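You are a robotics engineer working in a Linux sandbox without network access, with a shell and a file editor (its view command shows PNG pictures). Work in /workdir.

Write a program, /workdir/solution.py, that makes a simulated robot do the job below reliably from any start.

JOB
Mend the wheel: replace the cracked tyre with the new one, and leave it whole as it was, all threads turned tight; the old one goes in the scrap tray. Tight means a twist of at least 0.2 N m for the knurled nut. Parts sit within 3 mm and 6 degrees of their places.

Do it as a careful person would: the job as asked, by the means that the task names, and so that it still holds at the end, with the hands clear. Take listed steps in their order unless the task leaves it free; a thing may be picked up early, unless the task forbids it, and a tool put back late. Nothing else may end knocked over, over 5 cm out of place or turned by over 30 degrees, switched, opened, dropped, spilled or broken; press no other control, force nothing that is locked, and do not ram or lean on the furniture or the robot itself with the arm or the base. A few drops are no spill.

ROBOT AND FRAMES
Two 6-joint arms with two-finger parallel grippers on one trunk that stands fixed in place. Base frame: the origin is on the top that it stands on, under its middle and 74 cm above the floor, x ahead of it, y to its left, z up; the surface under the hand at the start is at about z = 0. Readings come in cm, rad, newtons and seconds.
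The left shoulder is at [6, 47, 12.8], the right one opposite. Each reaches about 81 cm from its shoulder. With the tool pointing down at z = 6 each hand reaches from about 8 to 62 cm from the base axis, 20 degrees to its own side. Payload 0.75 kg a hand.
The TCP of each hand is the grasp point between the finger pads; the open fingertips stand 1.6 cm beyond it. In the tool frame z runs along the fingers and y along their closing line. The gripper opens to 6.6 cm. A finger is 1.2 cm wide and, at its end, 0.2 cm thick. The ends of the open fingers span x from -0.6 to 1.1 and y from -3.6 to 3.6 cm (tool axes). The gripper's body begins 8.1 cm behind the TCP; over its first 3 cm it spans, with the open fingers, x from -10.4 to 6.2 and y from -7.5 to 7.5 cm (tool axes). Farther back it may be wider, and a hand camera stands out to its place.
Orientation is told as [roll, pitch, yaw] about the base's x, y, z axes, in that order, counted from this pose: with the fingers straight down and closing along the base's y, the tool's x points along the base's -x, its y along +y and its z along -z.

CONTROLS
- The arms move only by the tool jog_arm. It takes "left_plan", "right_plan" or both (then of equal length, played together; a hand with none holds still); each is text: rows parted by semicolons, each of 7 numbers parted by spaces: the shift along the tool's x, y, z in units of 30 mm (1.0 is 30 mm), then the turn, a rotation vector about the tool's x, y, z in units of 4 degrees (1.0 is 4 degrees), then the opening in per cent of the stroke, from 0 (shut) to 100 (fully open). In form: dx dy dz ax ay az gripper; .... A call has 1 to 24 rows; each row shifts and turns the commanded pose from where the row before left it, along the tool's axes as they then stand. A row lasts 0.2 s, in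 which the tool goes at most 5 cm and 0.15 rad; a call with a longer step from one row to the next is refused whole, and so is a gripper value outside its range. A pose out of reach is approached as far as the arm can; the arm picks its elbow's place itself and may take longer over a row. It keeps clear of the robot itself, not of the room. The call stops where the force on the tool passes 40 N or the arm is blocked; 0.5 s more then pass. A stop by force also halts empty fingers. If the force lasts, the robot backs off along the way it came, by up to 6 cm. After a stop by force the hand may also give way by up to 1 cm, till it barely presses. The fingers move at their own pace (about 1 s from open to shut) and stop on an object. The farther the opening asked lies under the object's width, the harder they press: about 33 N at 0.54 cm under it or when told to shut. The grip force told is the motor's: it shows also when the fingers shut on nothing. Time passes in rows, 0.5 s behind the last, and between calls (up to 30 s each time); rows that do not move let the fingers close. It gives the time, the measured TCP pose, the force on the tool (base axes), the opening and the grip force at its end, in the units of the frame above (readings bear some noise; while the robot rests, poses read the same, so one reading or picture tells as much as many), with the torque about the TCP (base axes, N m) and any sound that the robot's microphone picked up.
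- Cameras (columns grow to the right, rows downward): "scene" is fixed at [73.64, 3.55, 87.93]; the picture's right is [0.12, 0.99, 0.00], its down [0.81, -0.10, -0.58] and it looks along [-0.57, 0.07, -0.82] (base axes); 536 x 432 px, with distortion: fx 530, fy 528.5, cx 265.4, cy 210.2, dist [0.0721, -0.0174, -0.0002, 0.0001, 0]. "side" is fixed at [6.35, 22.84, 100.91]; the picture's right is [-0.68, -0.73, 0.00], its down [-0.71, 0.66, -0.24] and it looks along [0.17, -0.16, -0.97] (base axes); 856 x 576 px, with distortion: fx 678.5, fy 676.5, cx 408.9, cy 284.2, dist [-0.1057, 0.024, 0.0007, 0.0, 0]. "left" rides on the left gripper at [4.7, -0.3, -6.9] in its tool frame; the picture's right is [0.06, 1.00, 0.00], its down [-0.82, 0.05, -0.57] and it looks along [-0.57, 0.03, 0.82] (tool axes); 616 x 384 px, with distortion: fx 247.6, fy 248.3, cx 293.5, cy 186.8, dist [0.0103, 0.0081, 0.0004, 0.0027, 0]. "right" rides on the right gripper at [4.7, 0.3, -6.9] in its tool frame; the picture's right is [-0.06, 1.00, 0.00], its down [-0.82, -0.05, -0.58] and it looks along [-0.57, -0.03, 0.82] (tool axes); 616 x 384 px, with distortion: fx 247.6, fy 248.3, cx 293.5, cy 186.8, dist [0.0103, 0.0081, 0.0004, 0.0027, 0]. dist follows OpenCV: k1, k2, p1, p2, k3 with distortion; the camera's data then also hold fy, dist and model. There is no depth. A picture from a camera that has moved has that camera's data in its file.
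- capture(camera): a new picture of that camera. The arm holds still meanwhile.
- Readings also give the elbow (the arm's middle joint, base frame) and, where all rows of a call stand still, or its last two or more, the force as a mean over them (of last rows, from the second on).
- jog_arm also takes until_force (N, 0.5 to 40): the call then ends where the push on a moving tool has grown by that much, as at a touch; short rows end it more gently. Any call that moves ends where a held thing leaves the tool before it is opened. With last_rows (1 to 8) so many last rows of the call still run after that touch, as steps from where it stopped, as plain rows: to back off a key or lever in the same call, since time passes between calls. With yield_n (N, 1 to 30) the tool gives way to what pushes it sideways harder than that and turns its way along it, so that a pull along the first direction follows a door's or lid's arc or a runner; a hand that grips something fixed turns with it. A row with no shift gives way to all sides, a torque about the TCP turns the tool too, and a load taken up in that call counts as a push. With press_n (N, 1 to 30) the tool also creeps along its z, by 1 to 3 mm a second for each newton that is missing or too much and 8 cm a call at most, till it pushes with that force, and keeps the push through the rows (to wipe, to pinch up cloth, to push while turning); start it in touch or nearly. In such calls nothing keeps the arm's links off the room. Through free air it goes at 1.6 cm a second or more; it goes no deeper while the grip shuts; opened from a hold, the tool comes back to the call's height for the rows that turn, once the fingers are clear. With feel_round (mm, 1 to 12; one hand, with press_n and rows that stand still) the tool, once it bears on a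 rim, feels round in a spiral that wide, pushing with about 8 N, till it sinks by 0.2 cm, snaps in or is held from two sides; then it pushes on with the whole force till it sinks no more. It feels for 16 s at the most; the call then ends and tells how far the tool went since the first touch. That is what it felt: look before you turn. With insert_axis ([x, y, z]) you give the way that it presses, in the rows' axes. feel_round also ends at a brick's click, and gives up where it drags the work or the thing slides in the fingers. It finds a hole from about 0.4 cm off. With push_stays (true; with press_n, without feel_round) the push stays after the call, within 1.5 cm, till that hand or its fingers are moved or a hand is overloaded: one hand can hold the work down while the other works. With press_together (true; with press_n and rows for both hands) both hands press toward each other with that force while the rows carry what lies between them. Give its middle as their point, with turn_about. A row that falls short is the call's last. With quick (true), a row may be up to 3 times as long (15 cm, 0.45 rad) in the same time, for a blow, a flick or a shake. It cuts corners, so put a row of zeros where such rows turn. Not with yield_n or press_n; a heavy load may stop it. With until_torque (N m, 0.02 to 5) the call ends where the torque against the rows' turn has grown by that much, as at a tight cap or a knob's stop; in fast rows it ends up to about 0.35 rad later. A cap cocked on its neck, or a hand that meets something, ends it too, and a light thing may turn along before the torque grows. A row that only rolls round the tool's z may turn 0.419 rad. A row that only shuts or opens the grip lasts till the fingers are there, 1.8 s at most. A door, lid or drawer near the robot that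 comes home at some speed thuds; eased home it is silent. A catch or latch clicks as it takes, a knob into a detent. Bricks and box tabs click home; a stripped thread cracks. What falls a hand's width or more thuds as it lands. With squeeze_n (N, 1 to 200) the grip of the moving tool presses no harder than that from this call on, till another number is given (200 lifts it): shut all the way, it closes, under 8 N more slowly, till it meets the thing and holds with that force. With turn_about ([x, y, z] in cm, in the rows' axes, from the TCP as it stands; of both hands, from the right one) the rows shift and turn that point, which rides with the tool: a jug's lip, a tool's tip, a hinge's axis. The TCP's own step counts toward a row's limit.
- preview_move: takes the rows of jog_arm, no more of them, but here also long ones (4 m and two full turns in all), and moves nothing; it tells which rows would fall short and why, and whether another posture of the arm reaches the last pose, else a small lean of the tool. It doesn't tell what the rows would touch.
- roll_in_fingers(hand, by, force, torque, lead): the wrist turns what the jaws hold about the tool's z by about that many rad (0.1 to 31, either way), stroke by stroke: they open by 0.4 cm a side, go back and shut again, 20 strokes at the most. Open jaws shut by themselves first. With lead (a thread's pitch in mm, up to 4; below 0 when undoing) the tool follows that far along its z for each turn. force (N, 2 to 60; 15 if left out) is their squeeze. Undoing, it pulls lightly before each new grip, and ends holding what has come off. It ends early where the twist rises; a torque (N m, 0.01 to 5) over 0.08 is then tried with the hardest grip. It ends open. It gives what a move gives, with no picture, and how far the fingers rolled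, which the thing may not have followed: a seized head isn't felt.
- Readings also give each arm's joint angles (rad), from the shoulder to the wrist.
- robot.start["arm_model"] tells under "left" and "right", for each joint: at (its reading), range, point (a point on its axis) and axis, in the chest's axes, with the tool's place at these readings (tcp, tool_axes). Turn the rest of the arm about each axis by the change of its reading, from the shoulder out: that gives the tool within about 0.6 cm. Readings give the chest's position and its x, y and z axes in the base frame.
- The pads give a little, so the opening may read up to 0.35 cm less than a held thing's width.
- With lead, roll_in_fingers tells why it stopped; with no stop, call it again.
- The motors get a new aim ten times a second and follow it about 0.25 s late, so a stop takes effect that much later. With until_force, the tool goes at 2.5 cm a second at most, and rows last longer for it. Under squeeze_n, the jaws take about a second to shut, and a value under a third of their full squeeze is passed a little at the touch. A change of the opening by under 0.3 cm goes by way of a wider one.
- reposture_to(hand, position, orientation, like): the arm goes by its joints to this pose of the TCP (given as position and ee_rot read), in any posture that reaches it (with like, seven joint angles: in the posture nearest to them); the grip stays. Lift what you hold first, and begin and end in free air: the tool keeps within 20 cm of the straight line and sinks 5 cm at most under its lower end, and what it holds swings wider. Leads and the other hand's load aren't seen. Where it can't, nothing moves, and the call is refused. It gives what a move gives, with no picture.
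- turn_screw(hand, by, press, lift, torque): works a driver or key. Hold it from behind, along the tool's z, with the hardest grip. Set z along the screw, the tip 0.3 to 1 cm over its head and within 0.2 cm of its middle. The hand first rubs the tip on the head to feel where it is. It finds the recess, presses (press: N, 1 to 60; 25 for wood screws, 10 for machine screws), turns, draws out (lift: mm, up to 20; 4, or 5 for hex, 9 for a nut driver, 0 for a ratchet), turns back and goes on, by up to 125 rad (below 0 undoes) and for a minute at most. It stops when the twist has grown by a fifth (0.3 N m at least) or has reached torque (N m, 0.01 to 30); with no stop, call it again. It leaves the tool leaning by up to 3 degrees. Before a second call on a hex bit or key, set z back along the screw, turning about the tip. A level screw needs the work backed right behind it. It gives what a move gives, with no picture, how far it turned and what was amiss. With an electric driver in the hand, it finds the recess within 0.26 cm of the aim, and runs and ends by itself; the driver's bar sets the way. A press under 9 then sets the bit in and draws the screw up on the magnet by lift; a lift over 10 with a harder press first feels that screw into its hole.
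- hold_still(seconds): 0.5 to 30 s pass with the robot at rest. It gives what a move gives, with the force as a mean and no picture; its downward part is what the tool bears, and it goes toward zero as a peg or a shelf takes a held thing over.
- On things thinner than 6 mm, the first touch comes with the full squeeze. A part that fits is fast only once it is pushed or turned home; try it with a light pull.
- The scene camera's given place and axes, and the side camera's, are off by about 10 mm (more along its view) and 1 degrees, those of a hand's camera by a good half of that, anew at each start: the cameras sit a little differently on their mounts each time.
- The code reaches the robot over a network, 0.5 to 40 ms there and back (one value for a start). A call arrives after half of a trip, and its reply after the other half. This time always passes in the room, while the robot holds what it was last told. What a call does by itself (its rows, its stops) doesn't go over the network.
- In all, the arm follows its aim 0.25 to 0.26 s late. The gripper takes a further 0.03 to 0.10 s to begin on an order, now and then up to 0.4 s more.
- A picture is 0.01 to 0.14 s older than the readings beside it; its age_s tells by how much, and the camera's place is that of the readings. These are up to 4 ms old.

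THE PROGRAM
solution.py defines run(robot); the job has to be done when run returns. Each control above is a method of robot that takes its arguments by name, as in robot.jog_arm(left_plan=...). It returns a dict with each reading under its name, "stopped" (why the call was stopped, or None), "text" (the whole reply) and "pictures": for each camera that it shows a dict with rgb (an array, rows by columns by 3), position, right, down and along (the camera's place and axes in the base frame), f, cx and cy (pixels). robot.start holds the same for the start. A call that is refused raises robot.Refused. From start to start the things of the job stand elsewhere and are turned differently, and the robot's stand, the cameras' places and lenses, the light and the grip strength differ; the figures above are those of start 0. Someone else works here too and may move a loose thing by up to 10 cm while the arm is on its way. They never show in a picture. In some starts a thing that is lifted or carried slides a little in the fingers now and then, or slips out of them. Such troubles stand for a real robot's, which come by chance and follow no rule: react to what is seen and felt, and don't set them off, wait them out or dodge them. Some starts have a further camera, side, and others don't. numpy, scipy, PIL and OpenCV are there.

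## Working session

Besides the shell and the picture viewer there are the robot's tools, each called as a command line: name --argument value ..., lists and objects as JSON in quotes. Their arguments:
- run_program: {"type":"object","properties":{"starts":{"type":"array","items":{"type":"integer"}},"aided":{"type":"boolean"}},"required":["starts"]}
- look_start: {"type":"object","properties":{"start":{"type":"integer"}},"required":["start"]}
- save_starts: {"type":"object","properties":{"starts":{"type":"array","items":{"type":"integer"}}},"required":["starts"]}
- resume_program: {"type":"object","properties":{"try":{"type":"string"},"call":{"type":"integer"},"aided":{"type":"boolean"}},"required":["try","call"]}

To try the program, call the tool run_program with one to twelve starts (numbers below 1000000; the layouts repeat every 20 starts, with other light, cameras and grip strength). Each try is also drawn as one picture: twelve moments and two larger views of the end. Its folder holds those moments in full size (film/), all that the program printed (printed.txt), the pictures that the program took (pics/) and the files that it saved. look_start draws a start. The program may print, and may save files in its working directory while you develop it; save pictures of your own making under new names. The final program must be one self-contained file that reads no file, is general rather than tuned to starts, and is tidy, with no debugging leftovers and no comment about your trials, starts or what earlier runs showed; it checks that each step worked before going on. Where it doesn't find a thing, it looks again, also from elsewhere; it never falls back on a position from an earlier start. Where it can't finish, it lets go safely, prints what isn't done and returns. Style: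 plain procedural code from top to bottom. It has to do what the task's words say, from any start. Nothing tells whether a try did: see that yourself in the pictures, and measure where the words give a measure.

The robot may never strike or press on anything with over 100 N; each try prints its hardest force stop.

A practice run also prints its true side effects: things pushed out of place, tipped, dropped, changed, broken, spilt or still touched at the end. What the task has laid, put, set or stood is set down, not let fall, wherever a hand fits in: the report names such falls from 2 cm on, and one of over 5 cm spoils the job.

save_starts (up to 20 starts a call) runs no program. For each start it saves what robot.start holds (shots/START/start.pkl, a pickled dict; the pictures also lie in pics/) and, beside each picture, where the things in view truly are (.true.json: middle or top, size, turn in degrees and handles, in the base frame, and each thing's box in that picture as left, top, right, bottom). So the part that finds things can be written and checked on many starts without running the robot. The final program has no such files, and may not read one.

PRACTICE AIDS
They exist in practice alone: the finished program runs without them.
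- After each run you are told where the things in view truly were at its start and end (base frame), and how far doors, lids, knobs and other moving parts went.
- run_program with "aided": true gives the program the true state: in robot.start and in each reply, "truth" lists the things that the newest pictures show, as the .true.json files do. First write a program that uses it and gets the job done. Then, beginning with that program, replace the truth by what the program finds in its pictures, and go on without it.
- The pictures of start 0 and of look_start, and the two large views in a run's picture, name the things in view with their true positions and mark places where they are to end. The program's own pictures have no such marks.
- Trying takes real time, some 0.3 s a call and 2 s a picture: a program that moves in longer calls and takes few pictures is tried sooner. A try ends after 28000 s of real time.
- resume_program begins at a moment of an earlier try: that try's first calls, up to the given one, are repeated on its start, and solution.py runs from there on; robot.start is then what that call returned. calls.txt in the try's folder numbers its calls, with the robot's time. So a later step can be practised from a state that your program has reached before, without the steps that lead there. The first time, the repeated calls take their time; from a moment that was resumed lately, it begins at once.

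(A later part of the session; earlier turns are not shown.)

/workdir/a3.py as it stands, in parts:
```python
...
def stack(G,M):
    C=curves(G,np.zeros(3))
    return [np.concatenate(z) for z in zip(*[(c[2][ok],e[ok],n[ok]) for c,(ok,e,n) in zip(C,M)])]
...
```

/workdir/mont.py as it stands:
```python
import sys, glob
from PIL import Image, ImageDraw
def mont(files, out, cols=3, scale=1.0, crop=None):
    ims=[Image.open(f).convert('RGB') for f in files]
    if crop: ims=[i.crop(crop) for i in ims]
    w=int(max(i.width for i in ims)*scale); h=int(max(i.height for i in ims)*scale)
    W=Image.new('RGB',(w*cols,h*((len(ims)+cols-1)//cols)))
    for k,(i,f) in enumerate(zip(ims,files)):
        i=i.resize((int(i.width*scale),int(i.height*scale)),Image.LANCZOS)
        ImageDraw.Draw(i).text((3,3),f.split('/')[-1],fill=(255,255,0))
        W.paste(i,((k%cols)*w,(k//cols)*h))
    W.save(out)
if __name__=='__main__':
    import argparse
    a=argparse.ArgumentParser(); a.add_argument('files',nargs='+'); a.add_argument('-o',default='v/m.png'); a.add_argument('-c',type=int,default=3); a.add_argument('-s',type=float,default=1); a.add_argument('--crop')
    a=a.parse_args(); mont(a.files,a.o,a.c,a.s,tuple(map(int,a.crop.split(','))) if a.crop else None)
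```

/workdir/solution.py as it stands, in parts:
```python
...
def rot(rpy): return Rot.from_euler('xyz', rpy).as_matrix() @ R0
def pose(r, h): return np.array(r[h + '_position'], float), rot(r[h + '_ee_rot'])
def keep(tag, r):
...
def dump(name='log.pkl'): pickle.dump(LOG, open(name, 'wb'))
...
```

```bash
cd /workdir; mkdir -p src; cat > src/a_geom.py <<'EOF'
from types import SimpleNamespace

import cv2
import numpy as np
from numpy.linalg import inv, norm
from scipy.spatial.transform import Rotation

UP = np.array([0.0, 0.0, 1.0])
FINGERS_DOWN = np.diag([-1.0, 1.0, -1.0])


# ---------------------------------------------------------------- poses (4 x 4, cm and rad)

def frame(R=np.eye(3), p=(0, 0, 0)):
    T = np.eye(4)
    T[:3, :3], T[:3, 3] = R, p
    return T


def shift(x=0.0, y=0.0, z=0.0):
    return frame(p=(x, y, z))


def turn(rotvec):
    return cv2.Rodrigues(np.array(rotvec, float))[0]


def turn_of(R):
    return Rotation.from_matrix(R).as_rotvec()


def twist(v):
    return frame(turn(v[3:]), v[:3])


def untwist(T):
    return np.r_[T[:3, 3], turn_of(T[:3, :3])]


def apply(T, points):
    return np.asarray(points) @ T[:3, :3].T + T[:3, 3]


def difference(A, B):
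    """Shift and turn, in the axes both are given in, that take pose B to pose A."""
    return np.r_[A[:3, 3] - B[:3, 3], turn_of(A[:3, :3] @ B[:3, :3].T)]


def displaced(T, d):
    return frame(turn(d[3:]) @ T[:3, :3], T[:3, 3] + d[:3])


def flat(p, yaw=0.0):
    return frame(turn(yaw * UP), p)


def hand_pose(p, yaw, lean=0.0):
    """Fingers down, the camera looking toward yaw; a lean turns the camera further down."""
    return frame(turn(yaw * UP) @ turn([0, lean, 0]) @ FINGERS_DOWN, p)


def heading(angle):
    return np.array([np.cos(angle), np.sin(angle), 0.0])


def bearing(v):
    return np.arctan2(v[1], v[0])


def wrapped(angle, period=2 * np.pi):
    return (angle + period / 2) % period - period / 2


def tilt_of(T):
    return np.arccos(min(1.0, abs(T[2, 2])))
EOF
cat > src/b_pic.py <<'EOF'


# ---------------------------------------------------------------- pictures

def camera_pose(pic):
    u, _, vt = np.linalg.svd(np.array([pic["right"], pic["down"], pic["along"]]).T)
    return frame(u @ vt, pic["position"])


def project(pic, points):
    """Pixels of points that are given in the camera's frame."""
    k1, k2, p1, p2, k3 = pic.get("dist", np.zeros(5))
    z = np.maximum(points[..., 2], 1e-2)
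    x, y = points[..., 0] / z, points[..., 1] / z
    r2 = np.minimum(x * x + y * y, 3.0)
    s = 1 + r2 * (k1 + r2 * (k2 + r2 * k3))
    u = x * s + 2 * p1 * x * y + p2 * (r2 + 2 * np.minimum(x * x, 3.0))
    v = y * s + p1 * (r2 + 2 * np.minimum(y * y, 3.0)) + 2 * p2 * x * y
    return np.stack([pic["f"] * u + pic["cx"], pic.get("fy", pic["f"]) * v + pic["cy"]], -1)


def sample(image, uv):
    shape = uv.shape[:-1]
    uv = np.clip(uv, -1e4, 1e4).astype("f4").reshape(shape[0], -1, 2)
    values = cv2.remap(image, uv, None, cv2.INTER_LINEAR, borderMode=cv2.BORDER_REPLICATE)
    return values.reshape(shape + image.shape[2:])


def in_picture(pic, uv, margin=2):
    rows, columns = pic["rgb"].shape[:2]
    u, v = uv[..., 0], uv[..., 1]
    return (u > margin) & (u < columns - 1 - margin) & (v > margin) & (v < rows - 1 - margin)


def layers(pic):
    """The picture as single values in which the parts' edges stand out."""
    if "layers" not in pic:
        r, g, b = cv2.split(cv2.GaussianBlur(pic["rgb"].astype("f4"), (0, 0), 0.6))
        light = (r + g + b) / 3
        pic["layers"] = {"light": light, "dark": -light, "red": r - g, "not red": g - r,
                         "blue": b - r, "not blue": r - b}
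    return pic["layers"]


def find_edges(image, uv, normal, reach):
    """How far along each normal the image falls most steeply, and by how much."""
    steps = np.arange(-reach - 1.5, reach + 1.51, 0.5)
    values = sample(image, uv[:, None] + normal[:, None] * steps[None, :, None])
    fall, steps = values[:, :-4] - values[:, 4:], steps[2:-2]
    peak = (fall[:, 1:-1] >= fall[:, :-2]) & (fall[:, 1:-1] > fall[:, 2:])
    score = np.where(peak, fall[:, 1:-1], 0) * np.exp(-0.5 * (steps[1:-1] / (1.2 * reach)) ** 2)
    i, k = np.arange(len(uv)), np.argmax(score, 1) + 1
    a, b, c = fall[i, k - 1], fall[i, k], fall[i, k + 1]
    fine = np.clip(0.5 * (a - c) / np.minimum(a - 2 * b + c, -1e-6), -1, 1)
    return steps[k] + 0.5 * fine, np.where(peak[i, k - 1], b, 0)


def edge(layer, least, points, along, outward):
    """A piece of outline: the layer falls by at least `least` across it, going outward."""
    return SimpleNamespace(layer=layer, least=least, points=points,
                           along=np.broadcast_to(along, points.shape),
                           outward=np.broadcast_to(outward, points.shape))


def circle(centre, radius, count):
    angles = (np.arange(count) + 0.5) * 2 * np.pi / count
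    outward = np.c_[np.cos(angles), np.sin(angles), np.zeros(count)]
    return np.asarray(centre, float) + radius * outward, outward


def rim(layer, least, centre, radius, count, eye=None, facing=None):
    """A level circle; with `facing`, only the part whose wall faces the eye, or faces away."""
    points, outward = circle(centre, radius, count)
    if facing is not None:
        keep = (np.sum((eye - points) * outward, 1) > 0) == facing
        points, outward = points[keep], outward[keep]
    return edge(layer, least, points, np.cross(UP, outward), outward)


def match_edges(pic, T, edges, reach):
    """Model points, their edge normals, the edge pixels found, and how many were looked for."""
    found, sought = [(np.zeros((0, 3)), np.zeros((0, 2)), np.zeros((0, 2)))], 0
    for e in edges:
        if len(e.points) == 0:
            continue
        uv = project(pic, apply(T, e.points))
        along = project(pic, apply(T, e.points + 0.01 * e.along)) - uv
        normal = np.c_[along[:, 1], -along[:, 0]] / (norm(along, axis=1)[:, None] + 1e-12)
        outward = project(pic, apply(T, e.points + 0.01 * e.outward)) - uv
        normal *= np.sign(np.sum(outward * normal, 1))[:, None]
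        offset, fall = find_edges(layers(pic)[e.layer], uv, normal, reach)
        pixel = uv + normal * offset[:, None]
        seen, good = in_picture(pic, uv), in_picture(pic, pixel) & (fall > e.least)
        if "hidden" in pic:
            seen &= sample(pic["hidden"], uv) == 0
            good &= sample(pic["hidden"], pixel) == 0
        good &= seen
        sought += seen.sum()
        found.append((e.points[good], normal[good], pixel[good]))
    return [np.concatenate(part) for part in zip(*found)] + [sought]


def fit_pose(views, outline, guess, spread, reaches):
    """Pose of a thing whose outline(eye, pic) lies on the edges in all (picture, camera pose) views.

    `spread` tells how far it may be from the guess: shifts and turns in the thing's own axes.
    """
    T = guess
    prior = np.diag(1 / np.asarray(spread, float) ** 2)
    for reach in reaches:
        matches = []
        for pic, camera in views:
            seen = inv(camera) @ T
            matches.append(match_edges(pic, seen, outline(inv(seen)[:3, 3], pic), reach))
        scale = max(0.35, reach / 5)
        for _ in range(4):
            info, pull, misses = np.zeros((6, 6)), np.zeros(6), []
            for (pic, camera), (points, normal, pixel, _) in zip(views, matches):
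                seen = inv(camera) @ T
                uv = project(pic, apply(seen, points))
                slope = np.stack([np.sum((project(pic, apply(seen, points + 1e-4 * axis)) - uv) * normal, 1)
                                  for axis in np.eye(3)], 1) * 1e4
                J = np.c_[slope, np.cross(points, slope)]
                miss = np.sum((uv - pixel) * normal, 1)
                weight = 1 / (1 + (miss / scale) ** 2) ** 2 / (2.5 * scale) ** 2
                info += J.T @ (J * weight[:, None])
                pull += J.T @ (weight * miss)
                misses.append(miss)
            T = T @ twist(-np.linalg.solve(info + prior, pull + prior @ untwist(inv(guess) @ T)))
    hits = int(np.sum(np.abs(np.concatenate(misses)) < 0.9))
    sought = sum(m[3] for m in matches)
    return SimpleNamespace(pose=T, hits=hits, share=hits / max(sought, 1), info=info)


def hide(pic, points, grow=2):
    """Marks as hidden what lies behind the hull of these points of the camera's frame."""
    mask = pic.setdefault("hidden", np.zeros(pic["rgb"].shape[:2], "u1"))
    hull = cv2.convexHull(np.clip(project(pic, points), -3000, 3000).round().astype("i4"))
    cv2.fillConvexPoly(mask, hull, 255)
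    cv2.polylines(mask, [hull], True, 255, 2 * grow + 1)
EOF
cat > src/c_fingers.py <<'EOF'


# ---------------------------------------------------------------- the fingers as the hand's camera sees them

# Straight edges of the finger on the tool's +y side, y counted from its pad: start, direction.
NEAR_EDGE = np.array([[0.838, 0.173, 1.6], [0.199, 0.439, -1.0]])
TIP_EDGE = np.array([[0.0, 0.009, 1.6], [1.0, -0.062, -0.069]])
FAR_EDGE = np.array([[-0.146, -0.006, 1.6], [-0.363, 0.100, -1.0]])


def finger_line(line, distances, gap, side):
    return (line[0] + np.outer(distances, line[1]) + [0, gap / 2, 0]) * [1, side, 1]


def finger_outline(eye, pic):
    edges = []
    for side in (1, -1):
        for line, distances, outward in ((NEAR_EDGE, np.linspace(0.15, 3.3, 30), [1, 0, 0]),
                                         (TIP_EDGE, np.linspace(-0.05, 0.4, 6), [0, -side, 0]),
                                         (FAR_EDGE, np.linspace(0.15, 5.5, 30), [0, -side, 0])):
            points = finger_line(line, distances, pic["gap"], side)
            edges.append(edge("dark", 8, points, line[1] * [1, side, 1], outward))
    return edges


def hide_fingers(pic, mount):
    for side in (1, -1):
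        near = finger_line(NEAR_EDGE, [0, 3.0], pic["gap"], side)
        far = finger_line(FAR_EDGE, [0, 7.0], pic["gap"], side)
        tip = finger_line(NEAR_EDGE, [0], pic["gap"] - 0.35, side)
        root = np.vstack([near[1:], far[1:]])
        hide(pic, apply(inv(mount), np.vstack([near, far, tip])))
        hide(pic, apply(inv(mount), np.vstack([root, root + [0, 9 * side, 0]])))


def fit_mount(pics, given):
    """Where the camera truly sits on the hand, from the fingers' edges at several openings."""
    views = [(pic, given) for pic in pics]
    spread = [1, 1, 1, 0.02, 0.02, 0.02]
    guesses = [frame(p=given[:3, :3] @ [x, y, z]) for z in (0, -1.2, 1.2)
               for x, y in ((0, 0), (0.7, 0), (-0.7, 0), (0, 0.7), (0, -0.7))]
    best = None
    for guess in guesses:
        fit = fit_pose(views, finger_outline, guess, spread, (20, 12, 6, 3, 2, 2))
        if best is None or fit.hits > best.hits:
            best = fit
        if best.share > 0.85:
            break
    return inv(best.pose) @ given, best.share
EOF
cat > src/d_arm.py <<'EOF'


# ---------------------------------------------------------------- the arms: where the hand truly is

JOINTS = [0, 1, 3, 4, 5, 6]
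# How far the real arm may differ from its model: six joint offsets, the shift of its foot,
# the lengths of upper arm and forearm, and the sag of shoulder and elbow.
ERROR_SPREAD = np.r_[np.radians([1.5, 1.5, 2.0, 3.5, 2.5, 2.5]), 1.0, 1.0, 0.25, 0.15, 0.15, 0.005, 0.005]


def make_arm(start, name):
    model, chest = start["arm_model"][name], np.array(start["chest position"])
    axes = np.array(model["axis"])[JOINTS]
    u, _, vt = np.linalg.svd(np.array(model["tool_axes"]).T)
    points = np.array(model["point"])[JOINTS] + chest
    return SimpleNamespace(
        name=name, side=np.sign(points[0, 1]), at=np.array(model["at"])[JOINTS], points=points,
        axes=axes / norm(axes, axis=1)[:, None], tool=frame(u @ vt, np.array(model["tcp"]) + chest),
        limits=np.array(model["range"])[JOINTS], shoulder=points[1], errors=np.zeros(len(ERROR_SPREAD)),
        sightings=[], residue=np.zeros(6), opening=100, mount=None)


def forward(arm, q):
    """Tool pose, Jacobian and joint places that the model gives for these joint angles."""
    T, axes, points = np.eye(4), [], []
    for axis, point, angle in zip(arm.axes, arm.points, q - arm.at):
        axes.append(T[:3, :3] @ axis)
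        points.append(apply(T, point))
        R = turn(axis * angle)
        T = T @ frame(R, point - R @ point)
    T, axes, points = T @ arm.tool, np.array(axes), np.array(points)
    return T, np.vstack([np.cross(axes, T[:3, 3] - points).T, axes.T]), points


def real_forward(arm, q, errors):
    T, J, points = forward(arm, q + errors[:6])
    upper, fore = points[2] - points[1], points[4] - points[2]
    sag = errors[11] * J[:, 1] * norm((upper + fore)[:2]) / 50 + errors[12] * J[:, 2] * norm(fore[:2]) / 30
    stretch = errors[9] * upper / norm(upper) + errors[10] * fore / norm(fore)
    return displaced(T, sag + np.r_[errors[6:9] + stretch, 0, 0, 0]), J


def solve_joints(model, T, q):
    """Joint angles near q at which model(q) gives the pose T, or None."""
    for _ in range(60):
        reached, J = model(q)[:2]
        miss = difference(T, reached)
        if norm(miss[:3]) < 1e-3 and norm(miss[3:]) < 1e-4:
            return q
        step = np.linalg.solve(J + 1e-9 * np.eye(6), miss)
        q = q + step * min(1.0, 0.3 / np.abs(step).max())
    return None


def take_reading(arm, reply):
    R = Rotation.from_euler("xyz", reply[arm.name + "_ee_rot"]).as_matrix() @ FINGERS_DOWN
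    arm.read = frame(R, reply[arm.name + "_position"])
    q = np.array(reply[arm.name + "_joint angles"])[JOINTS]
    finer = solve_joints(lambda q: forward(arm, q), arm.read, q)
    arm.q = finer if finer is not None and np.abs(finer - q).max() < 0.01 else q
    arm.gap = reply[arm.name + "_finger_gap"]
    arm.grip_force = reply[arm.name + "_finger_force"]
    arm.force = np.array(reply[arm.name + "_ft_force"])


def true_pose(arm, q=None):
    return displaced(real_forward(arm, arm.q if q is None else q, arm.errors)[0], arm.residue)


def joints_for(arm, T, q=None):
    aim = displaced(T, -arm.residue)
    return solve_joints(lambda q: real_forward(arm, q, arm.errors), aim, arm.q if q is None else q)


def learn(arm, T, spread):
    """Takes in that the hand was seen at pose T, and fits the arm's errors to all such sightings."""
    arm.sightings = arm.sightings[:8] + arm.sightings[8:][-16:] + [(arm.q, T, np.asarray(spread))]

    def misses(errors):
        return np.concatenate([difference(real_forward(arm, q, errors)[0], seen) / s
                               for q, seen, s in arm.sightings] + [errors / ERROR_SPREAD])

    for _ in range(2 if len(arm.sightings) < 4 else 1):
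        now = misses(arm.errors)
        J = np.array([(misses(arm.errors + 1e-3 * step) - now) * 1e3 for step in np.diag(ERROR_SPREAD)]).T
        arm.errors = arm.errors - np.linalg.lstsq(J, now, rcond=None)[0] * ERROR_SPREAD
    arm.residue = difference(T, real_forward(arm, arm.q, arm.errors)[0])
EOF
cat > src/e_move.py <<'EOF'


# ---------------------------------------------------------------- moving

def call(job, control, **arguments):
    reply = getattr(job.robot, control)(**arguments)
    for arm in job.arms.values():
        take_reading(arm, reply)
    job.reply = reply
    DEBUG(job, control, arguments)
    return reply


def rows_between(A, B, opening, step=3.0, angle=0.13, count=None):
    rotvec = turn_of(A[:3, :3].T @ B[:3, :3])
    way = B[:3, 3] - A[:3, 3]
    count = count or int(max(1, np.ceil(norm(way) / step), np.ceil(norm(rotvec) / angle)))
    return [np.r_[(A[:3, :3] @ turn(rotvec * i / count)).T @ way / count / 3,
                  np.degrees(rotvec) / count / 4, opening] for i in range(count)]


def play(job, arm, rows, **options):
    for first in range(0, len(rows), 24):
        plan = "; ".join(" ".join(f"{v:.5f}" for v in row) for row in rows[first:first + 24])
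        reply = call(job, "jog_arm", **{arm.name + "_plan": plan}, **options)
        if reply["stopped"]:
            break
    return reply


def still_rows(arm, count):
    return [np.r_[np.zeros(6), arm.opening]] * count


def move(job, arm, T, step=3.0, **options):
    """One straight move that would bring the hand truly to pose T if its joints had no friction."""
    q = joints_for(arm, T)
    return play(job, arm, rows_between(arm.read, forward(arm, q)[0], arm.opening, step), **options)


def settle(job, arm, T, within=0.08, tries=8):
    for _ in range(tries):
        miss = difference(T, true_pose(arm))
        if norm(miss[:2]) < within and abs(miss[2]) < 2 * within and norm(miss[3:]) < 0.012:
            break
        move(job, arm, T)


def set_fingers(job, arm, gap, **options):
    arm.opening = float(np.clip(gap / 6.6 * 100, 0, 100))
    return play(job, arm, still_rows(arm, 1), **options)


def picture(job, arm):
    pic = job.robot.capture(camera=arm.name)["pictures"][arm.name]
    pic["gap"] = arm.gap
    if arm.mount is not None:
        hide_fingers(pic, arm.mount)
        pic["pose"] = true_pose(arm) @ arm.mount
    DEBUG(job, "picture", dict(arm=arm, pic=pic))
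    return pic
EOF
cat > src/dbg.py <<'EOF'


import pickle, os, sys, copy, time
np.set_printoptions(precision=2, suppress=True, linewidth=200)
_F = [None]
PICS = []
def say(*a):
    if _F[0] is None: _F[0] = open('dbg.txt', 'w')
    print(*a, file=_F[0], flush=True)
def dg(v): return np.r_[v[:3], np.degrees(v[3:])]
_N = [0]
def DEBUG(job, control, a):
    _N[0] += 1
    if control == 'picture':
        pic = {k: v for k, v in a['pic'].items() if k not in ('layers', 'hidden')}
        arm = a['arm']
        rec = dict(n=_N[0], pic=pic, tag=getattr(job, 'tag', ''))
        if arm is not None: rec.update(h=arm.name, q=arm.q, mount=arm.mount, true=true_pose(arm))
        os.makedirs('pk', exist_ok=True); pickle.dump(rec, open('pk/%04d.pkl' % _N[0], 'wb'))
        say('#%d picture' % _N[0], arm.name if arm else '')
        return
    r = job.reply
    h = a.get('hand') or ('left' if 'left_plan' in a else 'right' if 'right_plan' in a else getattr(job, 'lasth', 'left'))
    job.lasth = h
    arm = job.arms[h]; T = true_pose(arm)
    opts = {k: v for k, v in a.items() if not k.endswith('_plan') and k != 'hand'}
    extra = [l for l in r['text'].split('\n') if not l.startswith(('clock', 'left_', 'right_', 'chest', 'left joints', 'right joints'))]
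    say('#%d t=%.1f %s %s' % (_N[0], r['clock'], control[:4], h[0]), T[:3, 3], 'yaw %.1f' % np.degrees(bearing(-T[:3, 0])), 'lean', np.degrees(T[:2, 2]), 'F', arm.force, 'Tz', r[h + '_ft_torque'][2], 'gap', arm.gap, arm.grip_force, opts or '', r['stopped'] or '', ' | '.join(extra))
def save_state(job, name):
    d = {k: v for k, v in vars(job).items() if k not in ('robot', 'reply')}
    pickle.dump(d, open(name + '.pkl', 'wb')); say('STATE', name, 'after call', _N[0])
def load_state(robot, path):
    job = SimpleNamespace(**pickle.load(open('/workdir/runs/' + path + '.pkl', 'rb'))); job.robot = robot
    call(job, 'hold_still', seconds=0.5)
    return job
def true_things(job, name=None):
    t = job.robot.capture(camera='scene').get('truth') or []; _N[0] += 1
    return [(x['name'][:9], x.get('centre'), x.get('yaw'), x.get('tilt')) for x in t if 'centre' in x and (name is None or name in x['name'])]
EOF
cat > exp/common.py <<'EOF'


STUDS = [4.0 * heading(a) for a in np.radians([0, 120, 240])]
def wheel_outline(nuts):
    def outline(eye, pic):
        E = [rim('red', 20, [0, 0, 9.3], 6.6, 160, eye, False)]
        for k in nuts:
            c = STUDS[k] + [0, 0, 11.99]
            E += [rim('dark', 6, c, 0.424, 24), rim('not red', 20, c, 1.322, 48, eye, False)]
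        return E
    return outline
def look(job, arm, outline, wide=False, spread=None):
    pic = picture(job, arm)
    best = None
    for dx, dy in ([(x, y) for x in (0, -1.5, 1.5) for y in (0, -1.5, 1.5)] if wide else [(0, 0)]):
        fit = fit_pose([(pic, pic['pose'])], outline, job.wheel @ shift(dx, dy), spread or ([2, 2, 2, .08, .08, .08] if wide else [.4, .4, .4, .02, .02, .02]), (30, 20, 12, 6, 4, 2, 2) if wide else (10, 6, 3, 2, 2))
        if best is None or fit.hits > best.hits: best = fit
    T = job.wheel @ inv(best.pose) @ true_pose(arm)
    say('   look', best.hits, '%.2f' % best.share, dg(difference(T, true_pose(arm))))
    if best.share > 0.5: learn(arm, T, [.05, .05, .05, .003, .003, .003])
    return pic
def travel(job, arm, p, yaw, lean=0):
    move(job, arm, hand_pose(p, yaw, lean))
def begin(robot):
    job = SimpleNamespace(robot=robot, arms={n: make_arm(robot.start, n) for n in ('left', 'right')})
    for arm in job.arms.values(): take_reading(arm, robot.start)
    W = np.array([t for t in robot.start['truth'] if t['name'] == 'clamp plate'][0]['centre']) * [1, 1, 0]
    job.wheel = frame(p=W)
    job.truth = {t['name']: np.array(t.get('centre', t.get('top'))) for t in robot.start['truth']}
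    for arm in job.arms.values():
        travel(job, arm, [22, 28 * arm.side, 24], -1.0 * arm.side)
        pics = []
        for g in (6.6, 4.5, 2.6):
            set_fingers(job, arm, g); pics.append(picture(job, arm))
        arm.mount, share = fit_mount(pics, inv(arm.read) @ camera_pose(pics[-1]))
        say('mount', dg(untwist(arm.mount)), share)
        arm.opening = 100
    for arm in job.arms.values():
        yaw = bearing(W - arm.shoulder)
        for i, (back, z, lean) in enumerate(((7, 18, 0), (5, 15, 0))):
            travel(job, arm, W - back * heading(yaw) + z * UP, yaw, lean)
            look(job, arm, wheel_outline([0, 1, 2]), i == 0)
        say('errors', np.degrees(arm.errors[:6]), arm.errors[6:])
        travel(job, arm, [22, 28 * arm.side, 24], -1.0 * arm.side)
    return job
EOF
cat > exp/e3.py <<'EOF'


def run(robot):
    job = begin(robot)
    save_state(job, 's0')
    W = job.wheel[:3, 3]
    arm = job.arms['left']
    yaw = bearing(W - arm.shoulder)
    nuts = [0, 1, 2]
    for k in (1,):
        c = W + STUDS[k]
        arm.opening = 4.6 / 6.6 * 100
        travel(job, arm, c + 16 * UP, yaw); settle(job, arm, hand_pose(c + 14.5 * UP, yaw))
        look(job, arm, wheel_outline(nuts))
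        settle(job, arm, hand_pose(c + 11.7 * UP, yaw))
        look(job, arm, wheel_outline(nuts))
        settle(job, arm, hand_pose(c + 11.7 * UP, yaw))
        save_state(job, 's1')
        set_fingers(job, arm, 0, squeeze_n=15)
        look(job, arm, wheel_outline(nuts))
        for i in range(3):
            r = call(job, 'roll_in_fingers', hand=arm.name, by=-12, lead=-1.25, force=25)
            say(r['text'], {k: v for k, v in r.items() if not k.startswith(('left', 'right', 'text', 'truth', 'chest'))})
            picture(job, arm)
            say(true_things(job, 'nut'))
EOF
cat > build.sh <<'EOF'
#!/bin/bash
cat src/[a-e]_*.py src/dbg.py exp/common.py "$@" > solution.py; python3 -m py_compile solution.py
EOF
chmod +x build.sh; ./build.sh exp/e3.py
```

```text
(no output)
```

run_program --starts '[7]' --aided true

```text
start 7: the program ran to its end; ended at 271 s after 52 calls; force stops 0; side effects: none; picture: runs/005_start7/film.png
truly, at the start (base frame, cm): new tyre middle [23.5, -26.5, 1.5], turned 144.0 degrees; clamp plate middle [26.5, 5.5, 9.9], turned -90.0 degrees; knurled nut middle [30.5, 5.5, 10.7], turned -90.0 degrees; knurled nut middle [24.5, 9.0, 10.7], turned -90.0 degrees; knurled nut middle [24.5, 2.0, 10.7], turned -90.0 degrees; cracked tyre middle [26.5, 5.5, 7.3], turned -90.0 degrees; scrap top [29.0, 33.5, 0.4], turned -90.0 degrees; scrap tray middle [29.0, 33.5, 1.5], turned -90.0 degrees; leaflet middle [53.3, 6.0, 13.3], turned -86.0 degrees
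truly, at the end (base frame, cm): new tyre middle [23.5, -26.5, 1.5], turned 144.0 degrees; clamp plate middle [26.5, 5.5, 9.9], turned -90.0 degrees; knurled nut middle [30.5, 5.5, 10.7], turned -90.0 degrees; knurled nut middle [24.5, 9.0, 11.2], turned -78.0 degrees; knurled nut middle [24.5, 2.0, 10.7], turned -90.0 degrees; cracked tyre middle [26.5, 5.5, 7.3], turned -90.0 degrees; scrap top [29.0, 33.5, 0.4], turned -90.0 degrees; scrap tray middle [29.0, 33.5, 1.5], turned -90.0 degrees; leaflet middle [53.3, 6.0, 13.3], turned -86.0 degrees
```

```bash
cd /workdir; grep -v '^left_\|^right_\|^chest\|^clock\|joints allow' runs/005_start7/dbg.txt | cut -c1-420 | awk 'NR<3 || /look|mount|errors|STATE/ || NR>42'; wc -l runs/005_start7/calls.txt; tail -12 runs/005_start7/calls.txt
```

```text
#1 t=2.2 jog_ l [21.96 28.01 24.05] yaw -56.8 lean [-0.22  0.34] F [ 1.6 -2.9  2.2] Tz 0.0 gap 6.6 0.0   
#2 t=3.0 jog_ l [21.95 28.02 24.02] yaw -57.0 lean [-0.16  0.24] F [ 2.4 -2.4  2.3] Tz 0.02 gap 6.6 0.1   
mount [  4.41  -0.34  -5.89 -28.43 -25.54  83.43] 0.8589743589743589
mount [  4.64  -0.21  -7.16 -26.74 -28.07  89.62] 0.9141414141414141
   look 177 0.71 [-0.46  0.13  0.35 -2.91  3.8   0.6 ]
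   look 154 0.66 [ 0.02 -0.04  0.05 -0.01 -0.01 -0.05]
errors [-0.75 -0.79  0.41  4.74 -0.48 -0.79] [ 0.58  0.54 -0.04 -0.   -0.01 -0.    0.  ]
   look 169 0.70 [-0.53  0.74  0.08  2.45 -0.99  0.28]
   look 166 0.73 [-0.01  0.01  0.    0.   -0.05 -0.01]
errors [ 0.6  -0.03 -0.17 -0.06 -2.43  0.33] [-0.39 -0.26 -0.04 -0.02 -0.01 -0.   -0.  ]
STATE s0 after call 24
#34 picture left
   look 151 0.69 [-0.    0.03 -0.01  0.01  0.08  0.09]
#35 t=30.0 jog_ l [24.48  9.01 12.65] yaw -63.5 lean [ 0.32 -0.95] F [ 1.5 -2.6  0.7] Tz 0.0 gap 4.6 0.0   
#36 t=30.8 jog_ l [24.51  8.98 11.95] yaw -63.8 lean [ 0.09 -0.45] F [-1.3  0.6  2.3] Tz 0.03 gap 4.6 0.2   
#37 t=31.5 jog_ l [24.53  8.98 11.53] yaw -63.6 lean [0.06 0.13] F [-0.4  1.6 -0.1] Tz 0.01 gap 4.6 0.1   
#38 t=32.2 jog_ l [24.51  9.   11.53] yaw -63.7 lean [0.11 0.28] F [-1.1  3.2 -0.2] Tz 0.01 gap 4.6 0.0   
#39 t=32.9 jog_ l [24.49  8.99 11.53] yaw -64.0 lean [0.1  0.19] F [ 0.2  1.3 -0.2] Tz -0.02 gap 4.6 0.0   
#40 t=33.7 jog_ l [24.47  8.98 11.66] yaw -63.9 lean [0.04 0.29] F [-2.   4.  -0.4] Tz -0.02 gap 4.6 0.0   
#41 picture left
   look 141 0.68 [-0.02 -0.03  0.    0.04  0.09 -0.13]
STATE s1 after call 41
#42 t=35.4 jog_ l [24.55  8.94 11.71] yaw -64.0 lean [-0.42  0.19] F [-1.   2.7 -0.2] Tz -0.04 gap 2.59 15.7 {'squeeze_n': 15}  
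#43 picture left
   look 81 0.74 [-0.03 -0.01  0.01 -0.07 -0.05  0.04]
#44 t=123.7 roll l [24.51  9.17 11.05] yaw 82.7 lean [-1.51  0.44] F [ 1.6 -1.6  0.6] Tz 0.02 gap 6.6 0.1 {'by': -12, 'lead': -1.25, 'force': 25}  fingers rolled: -10.873 | strokes: 5
fingers rolled: -10.873
strokes: 5 {'stopped': None, 'clock': 123.7, 'fingers rolled': -10.873, 'strokes': 5, 'pictures': {}}
#45 picture left
[('knurled n', [30.5, 5.5, 10.7], -90.0, 0), ('knurled n', [24.5, 9.0, 10.9], 170.0, 0), ('knurled n', [24.5, 2.0, 10.7], -90.0, 0)]
#47 t=204.7 roll l [24.36  9.31 11.1 ] yaw 80.1 lean [-2.59  0.92] F [-0.9  1.  -0.1] Tz 0.04 gap 6.6 0.1 {'by': -12, 'lead': -1.25, 'force': 25}  fingers rolled: -8.29 | strokes: 4
fingers rolled: -8.29
strokes: 4 {'stopped': None, 'clock': 204.7, 'fingers rolled': -8.29, 'strokes': 4, 'pictures': {}}
#48 picture left
[('knurled n', [30.5, 5.5, 10.7], -90.0, 0), ('knurled n', [24.5, 9.0, 11.1], -83.0, 0), ('knurled n', [24.5, 2.0, 10.7], -90.0, 0)]
#50 t=271.1 roll l [24.31  8.9  11.13] yaw 84.5 lean [-2.97  0.78] F [-1.5  1.1  0. ] Tz 0.04 gap 6.6 0.1 {'by': -12, 'lead': -1.25, 'force': 25}  fingers rolled: -6.458 | strokes: 3
fingers rolled: -6.458
strokes: 3 {'stopped': None, 'clock': 271.1, 'fingers rolled': -6.458, 'strokes': 3, 'pictures': {}}
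#51 picture left
[('knurled n', [30.5, 5.5, 10.7], -90.0, 0), ('knurled n', [24.5, 9.0, 11.2], -78.0, 0), ('knurled n', [24.5, 2.0, 10.7], -90.0, 0)]
52 runs/005_start7/calls.txt
41 33.7 s capture
42 35.4 s jog_arm
43 35.5 s capture
44 123.7 s roll_in_fingers
45 123.8 s capture
46 123.8 s capture
47 204.7 s roll_in_fingers
48 204.7 s capture
49 204.7 s capture
50 271.1 s roll_in_fingers
51 271.1 s capture
52 271.2 s capture
```

```bash
cd /workdir; cat > exp/e4.py <<'EOF'


def run(robot):
    job = load_state(robot, '005_start7/s1')
    W = job.wheel[:3, 3]
    arm = job.arms['left']
    yaw = bearing(W - arm.shoulder)
    c = W + STUDS[1]
    z = 12.4
    for i in range(4):
        arm.opening = 4.6 / 6.6 * 100
        settle(job, arm, hand_pose(c + z * UP, yaw))
        t = time.time()
        r = call(job, 'roll_in_fingers', hand=arm.name, by=-12, lead=-1.25, force=25)
        say('real', time.time() - t)
        picture(job, arm)
        say(true_things(job, 'nut'))
        z += 0.2
        if arm.gap < 2.9: break
    save_state(job, 's2')
    move(job, arm, hand_pose(c + 16 * UP, yaw))
    picture(job, arm)
    say(true_things(job, 'nut'))
EOF
./build.sh exp/e4.py
```

```text
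(no output)
```

resume_program --try "runs/005_start7" --call 52 --aided true

```text
start 7: the program ran to its end; ended at 543 s after 32 calls; force stops 0; side effects: none; picture: runs/006_start7/film.png
truly, at the start (base frame, cm): new tyre middle [23.5, -26.5, 1.5], turned 144.0 degrees; clamp plate middle [26.5, 5.5, 9.9], turned -90.0 degrees; knurled nut middle [30.5, 5.5, 10.7], turned -90.0 degrees; knurled nut middle [24.5, 9.0, 10.7], turned -90.0 degrees; knurled nut middle [24.5, 2.0, 10.7], turned -90.0 degrees; cracked tyre middle [26.5, 5.5, 7.3], turned -90.0 degrees; scrap top [29.0, 33.5, 0.4], turned -90.0 degrees; scrap tray middle [29.0, 33.5, 1.5], turned -90.0 degrees; leaflet middle [53.3, 6.0, 13.3], turned -86.0 degrees
truly, at the end (base frame, cm): new tyre middle [23.5, -26.5, 1.5], turned 144.0 degrees; clamp plate middle [26.5, 5.5, 9.9], turned -90.0 degrees; knurled nut middle [30.5, 5.5, 10.7], turned -90.0 degrees; knurled nut middle [24.5, 8.9, 11.4], turned -25.0 degrees; knurled nut middle [24.5, 2.0, 10.7], turned -90.0 degrees; cracked tyre middle [26.5, 5.5, 7.3], turned -90.0 degrees; scrap top [29.0, 33.5, 0.4], turned -90.0 degrees; scrap tray middle [29.0, 33.5, 1.5], turned -90.0 degrees; leaflet middle [53.3, 6.0, 13.3], turned -86.0 degrees
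```

```bash
cd /workdir; cat runs/006_start7/dbg.txt | cut -c1-260; python3 mont.py $(ls runs/005_start7/pics/*left.png | tail -5) $(ls runs/006_start7/pics/*left.png | tail -4) -s 1 --crop 50,0,550,250
```

```text
#1 t=272.2 hold l [24.37  8.92 11.11] yaw 84.5 lean [-3.02  0.91] F [-1.2  1.9  0.5] Tz 0.03 gap 6.6 0.0 {'seconds': 0.5}  
#2 t=276.7 jog_ l [24.7   8.91 11.8 ] yaw -63.4 lean [-0.36  0.65] F [ 1.2 -4.1 -0.6] Tz -0.02 gap 4.59 0.1   
#3 t=277.5 jog_ l [24.7   8.95 12.4 ] yaw -63.6 lean [-0.02 -0.03] F [ 0.6 -5.  -0.9] Tz 0.0 gap 4.59 0.0   
#4 t=278.3 jog_ l [24.4   8.98 12.52] yaw -64.0 lean [ 0.08 -0.23] F [ 2.6 -6.4  0.9] Tz 0.0 gap 4.59 0.1   
#5 t=279.0 jog_ l [24.41  9.04 12.45] yaw -64.0 lean [ 0.13 -0.08] F [ 2.3 -1.8 -1.3] Tz 0.03 gap 4.59 0.0   
#6 t=279.8 jog_ l [24.34  9.09 12.48] yaw -63.7 lean [-0.06  0.04] F [ 0.2  1.7 -2.6] Tz -0.07 gap 4.59 0.1   
#7 t=280.5 jog_ l [24.44  8.95 12.65] yaw -63.7 lean [ 0.12 -0.32] F [-1.6  3.4 -1.4] Tz 0.0 gap 4.59 0.1   
#8 t=281.2 jog_ l [24.58  8.9  12.68] yaw -63.6 lean [ 0.09 -0.4 ] F [-1.2  4.6 -0.5] Tz -0.01 gap 4.59 0.1   
#9 t=281.9 jog_ l [24.66  8.92 12.63] yaw -63.5 lean [ 0.27 -0.24] F [-0.9  0.5  1.5] Tz 0.01 gap 4.59 0.1   
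#10 t=335.2 roll l [24.61  9.2  12.83] yaw 82.1 lean [-0.3   0.44] F [0.6 0.3 0.6] Tz -0.02 gap 4.04 0.0 {'by': -12, 'lead': -1.25, 'force': 25}  fingers rolled: -12.008 | strokes: 5
real 72.42873239517212
#11 picture left
[('knurled n', [30.5, 5.5, 10.7], -90.0, 0), ('knurled n', [24.5, 9.0, 11.4], -112.0, 0), ('knurled n', [24.5, 2.0, 10.7], -90.0, 0)]
#13 t=339.7 jog_ l [24.56  9.01 12.68] yaw -63.4 lean [-0.12 -0.12] F [ 0.4 -0.1  1.5] Tz 0.02 gap 4.64 0.1   
#14 t=399.8 roll l [24.54  8.84 13.33] yaw 90.7 lean [-0.25  0.06] F [ 1.1 -2.2  0.1] Tz 0.0 gap 5.97 0.1 {'by': -12, 'lead': -1.25, 'force': 25}  fingers rolled: -12.008 | strokes: 5
real 78.99692010879517
#15 picture left
[('knurled n', [30.5, 5.5, 10.7], -90.0, 0), ('knurled n', [24.5, 9.0, 11.4], -139.0, 0), ('knurled n', [24.5, 2.0, 10.7], -90.0, 0)]
#17 t=404.6 jog_ l [24.53  8.87 12.96] yaw -63.5 lean [-0.11 -0.17] F [ 0.8 -2.4  1.4] Tz 0.05 gap 4.59 0.0   
#18 t=405.3 jog_ l [24.54  9.   12.65] yaw -63.5 lean [ 0.03 -0.03] F [ 0.7 -3.   0.6] Tz 0.07 gap 4.59 0.1   
#19 t=458.5 roll l [24.52  8.94 13.15] yaw 82.3 lean [-0.08  0.21] F [-0.7  0.6 -0.4] Tz -0.03 gap 3.93 0.0 {'by': -12, 'lead': -1.25, 'force': 25}  fingers rolled: -12.008 | strokes: 5
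real 77.28503942489624
#20 picture left
[('knurled n', [30.5, 5.5, 10.7], -90.0, 0), ('knurled n', [24.5, 8.9, 11.4], -172.0, 0), ('knurled n', [24.5, 2.0, 10.7], -90.0, 0)]
#22 t=463.2 jog_ l [24.56  8.81 13.06] yaw -63.3 lean [ 0.13 -0.14] F [ 0.  -1.1  0.5] Tz -0.06 gap 4.62 0.1   
#23 t=463.9 jog_ l [24.46  9.02 12.77] yaw -63.8 lean [-0.12  0.12] F [ 1.8 -4.2  1.2] Tz 0.04 gap 4.62 0.1   
#24 t=464.6 jog_ l [24.45  9.03 12.77] yaw -63.9 lean [-0.14  0.17] F [ 0.1 -0.3 -1. ] Tz 0.02 gap 4.62 0.1   
#25 t=465.4 jog_ l [24.43  9.08 12.94] yaw -64.0 lean [-0.3   0.47] F [-0.5  2.4 -1. ] Tz -0.01 gap 4.62 0.0   
#26 t=466.1 jog_ l [24.47  8.95 12.93] yaw -63.7 lean [-0.13  0.13] F [ 0.9 -1.8 -1. ] Tz 0.02 gap 4.62 0.0   
#27 t=538.5 roll l [24.49  9.02 13.2 ] yaw 83.9 lean [0.2  0.01] F [1.2 0.1 0.7] Tz -0.02 gap 4.04 0.0 {'by': -12, 'lead': -1.25, 'force': 25}  fingers rolled: -8.901 | strokes: 7
real 102.52699708938599
#28 picture left
[('knurled n', [30.5, 5.5, 10.7], -90.0, 0), ('knurled n', [24.5, 8.9, 11.4], -25.0, 0), ('knurled n', [24.5, 2.0, 10.7], -90.0, 0)]
STATE s2 after call 29
#30 t=543.2 jog_ l [24.38  9.01 15.2 ] yaw -63.4 lean [-0.45  1.06] F [ 0.3 -1.  -3.2] Tz 0.02 gap 4.65 0.1   
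#31 picture left
[('knurled n', [30.5, 5.5, 10.7], -90.0, 0), ('knurled n', [24.5, 8.9, 11.4], -25.0, 0), ('knurled n', [24.5, 2.0, 10.7], -90.0, 0)]
```

View /workdir/v/m.png

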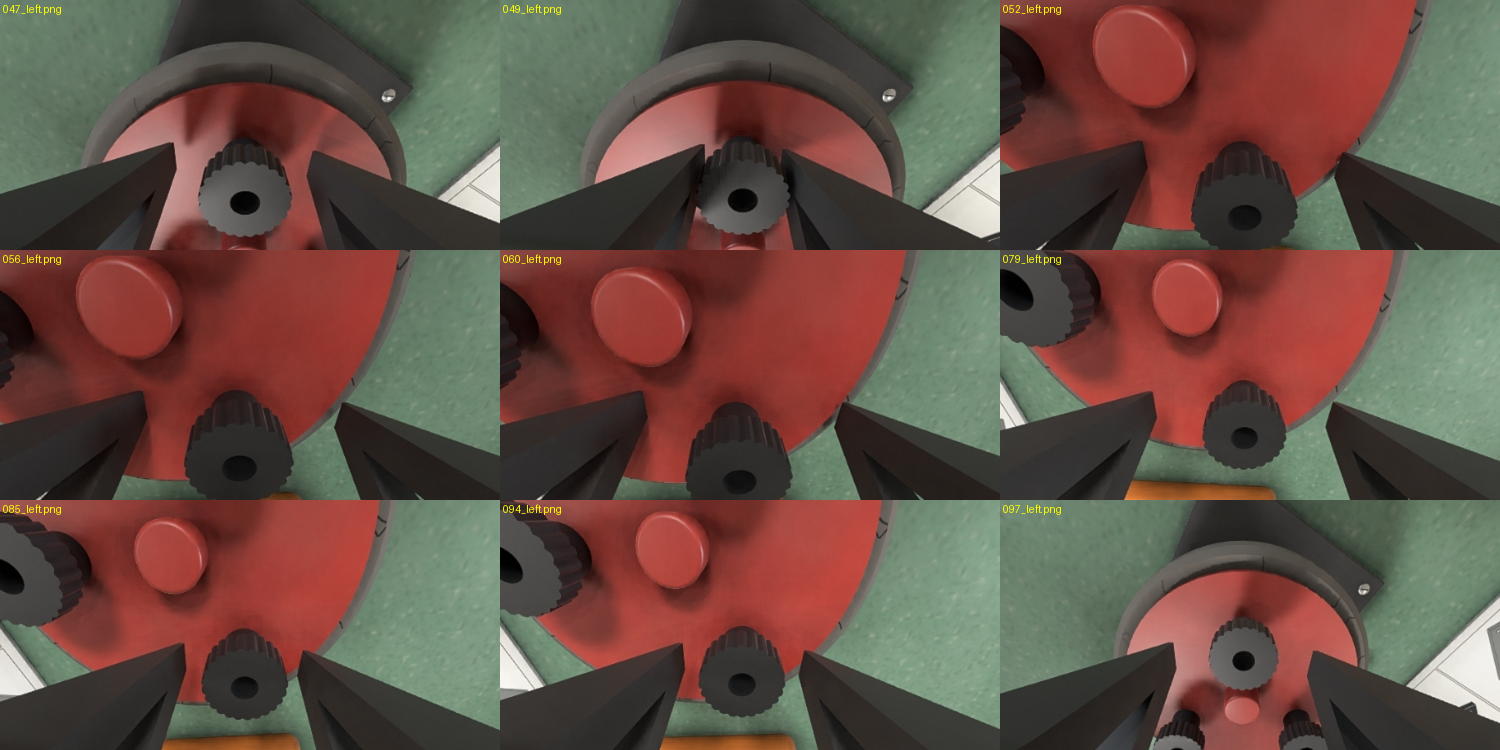

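```bash
cd /workdir; cat > exp/e5.py <<'EOF'


def run(robot):
    job = SimpleNamespace(robot=robot, arms={n: make_arm(robot.start, n) for n in ('left', 'right')})
    for arm in job.arms.values(): take_reading(arm, robot.start)
    out = []
    for arm in job.arms.values(): arm.cmd = arm.read.copy(); arm.qc = arm.q.copy()
    def to(qs, tag, count=None, still=0):
        plans = {}
        for arm, q in zip(job.arms.values(), qs):
            rows = []
            for qq in np.atleast_2d(q):
                T = forward(arm, qq)[0]
                rows += rows_between(arm.cmd, T, 100, count=count or 1); arm.cmd = T; arm.qc = qq
            rows += still_rows(arm, still)
            plans[arm.name + '_plan'] = "; ".join(" ".join(f"{v:.6f}" for v in row) for row in rows)
        r = call(job, 'jog_arm', **plans)
        out.append((tag, r['clock'], [(a.qc.copy(), a.q.copy(), forward(a, a.q)[1].T @ np.r_[a.force / 100, r[a.name + '_ft_torque']]) for a in job.arms.values()]))
    A = list(job.arms.values())
    q0 = [joints_for(a, hand_pose([30, 22 * a.side - 0, 16], -0.8 * a.side)) for a in A]
    q0 = [joints_for(A[0], hand_pose([14, 12, 17], -1.3)), joints_for(A[1], hand_pose([36, -17, 17], 0.8))]
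    to(q0, 'start', 14)
    d = np.zeros(6)
    for s in [1] * 10 + [-1] * 16 + [1] * 14:
        d = d + s * 0.002; to([q + d for q in q0], 'small')
    for i in range(3): to([q + d for q in q0], 'hold', still=8)
    for s in [10, 10, -10, -10, -10, 20, 20, -20, -20, -20, 40, -40, 40, -80, 80]:
        d = d + s * 0.001 * np.array([.5, .5, .5, 1, 1, 1]); to([q + d for q in q0], 'big')
        to([q + d for q in q0], 'hold', still=3)
    for s in (1, -1, 1, -1):
        d = d + s * 0.02 * np.array([.5, .5, .5, 1, 1, 1])
        to([[q + d + a * 0.001 for a in (16, -14, 12, -10, 8, -6, 4, -2, 0)] for q in q0], 'dither')
    pickle.dump(out, open('out.pkl', 'wb'))
EOF
./build.sh exp/e5.py
```

```text
(no output)
```

run_program --starts '[7,3]' --aided true

```text
start 7: the program crashed; ended at 68 s after 71 calls; force stops 0; side effects: none; picture: runs/007_start7/film.png
truly, at the start (base frame, cm): new tyre middle [23.5, -26.5, 1.5], turned 144.0 degrees; clamp plate middle [26.5, 5.5, 9.9], turned -90.0 degrees; knurled nut middle [30.5, 5.5, 10.7], turned -90.0 degrees; knurled nut middle [24.5, 9.0, 10.7], turned -90.0 degrees; knurled nut middle [24.5, 2.0, 10.7], turned -90.0 degrees; cracked tyre middle [26.5, 5.5, 7.3], turned -90.0 degrees; scrap top [29.0, 33.5, 0.4], turned -90.0 degrees; scrap tray middle [29.0, 33.5, 1.5], turned -90.0 degrees; leaflet middle [53.3, 6.0, 13.3], turned -86.0 degrees
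truly, at the end (base frame, cm): new tyre middle [23.5, -26.5, 1.5], turned 144.0 degrees; clamp plate middle [26.5, 5.5, 9.9], turned -90.0 degrees; knurled nut middle [30.5, 5.5, 10.7], turned -90.0 degrees; knurled nut middle [24.5, 9.0, 10.7], turned -90.0 degrees; knurled nut middle [24.5, 2.0, 10.7], turned -90.0 degrees; cracked tyre middle [26.5, 5.5, 7.3], turned -90.0 degrees; scrap top [29.0, 33.5, 0.4], turned -90.0 degrees; leaflet middle [53.3, 6.0, 13.3], turned -86.0 degrees; scrap tray middle [29.0, 33.5, 1.5], turned -90.0 degrees
Traceback (most recent call last):
  File "solution.py", line 523, in run
    d = d + s * 0.001 * np.array([.5, .5, .5, 1, 1, 1]); to([q + d for q in q0], 'big')
                                                         ~~^^^^^^^^^^^^^^^^^^^^^^^^^^^^
  File "solution.py", line 512, in to
    r = call(job, 'jog_arm', **plans)
  File "solution.py", line 357, in call
    reply = getattr(job.robot, control)(**arguments)
Refused: row 1 steps farther than a row can; nothing moved

start 3: the program crashed; ended at 66 s after 71 calls; force stops 0; side effects: none; picture: runs/007_start3/film.png
truly, at the start (base frame, cm): new tyre middle [11.9, -26.0, 1.5], turned -158.0 degrees; clamp plate middle [26.5, 5.5, 9.9], turned -90.0 degrees; knurled nut middle [30.5, 5.5, 10.7], turned -90.0 degrees; knurled nut middle [24.5, 9.0, 10.7], turned -90.0 degrees; knurled nut middle [24.5, 2.0, 10.7], turned -90.0 degrees; cracked tyre middle [26.5, 5.5, 7.3], turned -90.0 degrees; scrap top [29.0, 33.5, 0.4], turned -90.0 degrees; leaflet middle [53.0, -4.0, 13.3], turned -89.0 degrees; scrap tray middle [29.0, 33.5, 1.5], turned -90.0 degrees
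truly, at the end (base frame, cm): new tyre middle [11.9, -26.0, 1.5], turned -158.0 degrees; clamp plate middle [26.5, 5.5, 9.9], turned -90.0 degrees; knurled nut middle [30.5, 5.5, 10.7], turned -90.0 degrees; knurled nut middle [24.5, 9.0, 10.7], turned -90.0 degrees; knurled nut middle [24.5, 2.0, 10.7], turned -90.0 degrees; cracked tyre middle [26.5, 5.5, 7.3], turned -90.0 degrees; scrap top [29.0, 33.5, 0.4], turned -90.0 degrees; leaflet middle [53.0, -4.0, 13.3], turned -89.0 degrees; scrap tray middle [29.0, 33.5, 1.5], turned -90.0 degrees
Traceback (most recent call last):
  File "solution.py", line 523, in run
    d = d + s * 0.001 * np.array([.5, .5, .5, 1, 1, 1]); to([q + d for q in q0], 'big')
                                                         ~~^^^^^^^^^^^^^^^^^^^^^^^^^^^^
  File "solution.py", line 512, in to
    r = call(job, 'jog_arm', **plans)
  File "solution.py", line 357, in call
    reply = getattr(job.robot, control)(**arguments)
Refused: row 1 steps farther than a row can; nothing moved
```

```bash
cd /workdir; sed -i "s/to(\[q + d for q in q0\], 'big')/to([q + d for q in q0], 'big', count=1 + abs(s) \/\/ 40)/" exp/e5.py; ./build.sh exp/e5.py; cat > a7.py <<'EOF'
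import pickle,sys,numpy as np
np.set_printoptions(precision=0,suppress=True,linewidth=200)
out=pickle.load(open(sys.argv[1],'rb')); p=None
f=lambda v:' '.join('%3.0f'%x for x in v)
for tag,t,A in out:
    if p: print('%-6s'%tag,'%3.0f'%((A[0][0]-p[0][0])[5]*1e3),' || '.join('dq '+f((a[1]-b[1])*1e3)+' |e '+f((a[0]-a[1])*1e3)+(' |T '+f(a[2]*np.array([10,10,10,100,100,100])) if i==1 else '') for i,(a,b) in enumerate(zip(A,p))))
    p=A
EOF
```

```text
(no output)
```

run_program --starts '[7]' --aided true

```text
start 7: the program ran to its end; ended at 82 s after 78 calls; force stops 0; side effects: none; picture: runs/008_start7/film.png
truly, at the start (base frame, cm): new tyre middle [23.5, -26.5, 1.5], turned 144.0 degrees; clamp plate middle [26.5, 5.5, 9.9], turned -90.0 degrees; knurled nut middle [30.5, 5.5, 10.7], turned -90.0 degrees; knurled nut middle [24.5, 9.0, 10.7], turned -90.0 degrees; knurled nut middle [24.5, 2.0, 10.7], turned -90.0 degrees; cracked tyre middle [26.5, 5.5, 7.3], turned -90.0 degrees; scrap top [29.0, 33.5, 0.4], turned -90.0 degrees; scrap tray middle [29.0, 33.5, 1.5], turned -90.0 degrees; leaflet middle [53.3, 6.0, 13.3], turned -86.0 degrees
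truly, at the end (base frame, cm): new tyre middle [23.5, -26.5, 1.5], turned 144.0 degrees; clamp plate middle [26.5, 5.5, 9.9], turned -90.0 degrees; knurled nut middle [30.5, 5.5, 10.7], turned -90.0 degrees; knurled nut middle [24.5, 9.0, 10.7], turned -90.0 degrees; knurled nut middle [24.5, 2.0, 10.7], turned -90.0 degrees; cracked tyre middle [26.5, 5.5, 7.3], turned -90.0 degrees; scrap top [29.0, 33.5, 0.4], turned -90.0 degrees; leaflet middle [53.3, 6.0, 13.3], turned -86.0 degrees; scrap tray middle [29.0, 33.5, 1.5], turned -90.0 degrees
```

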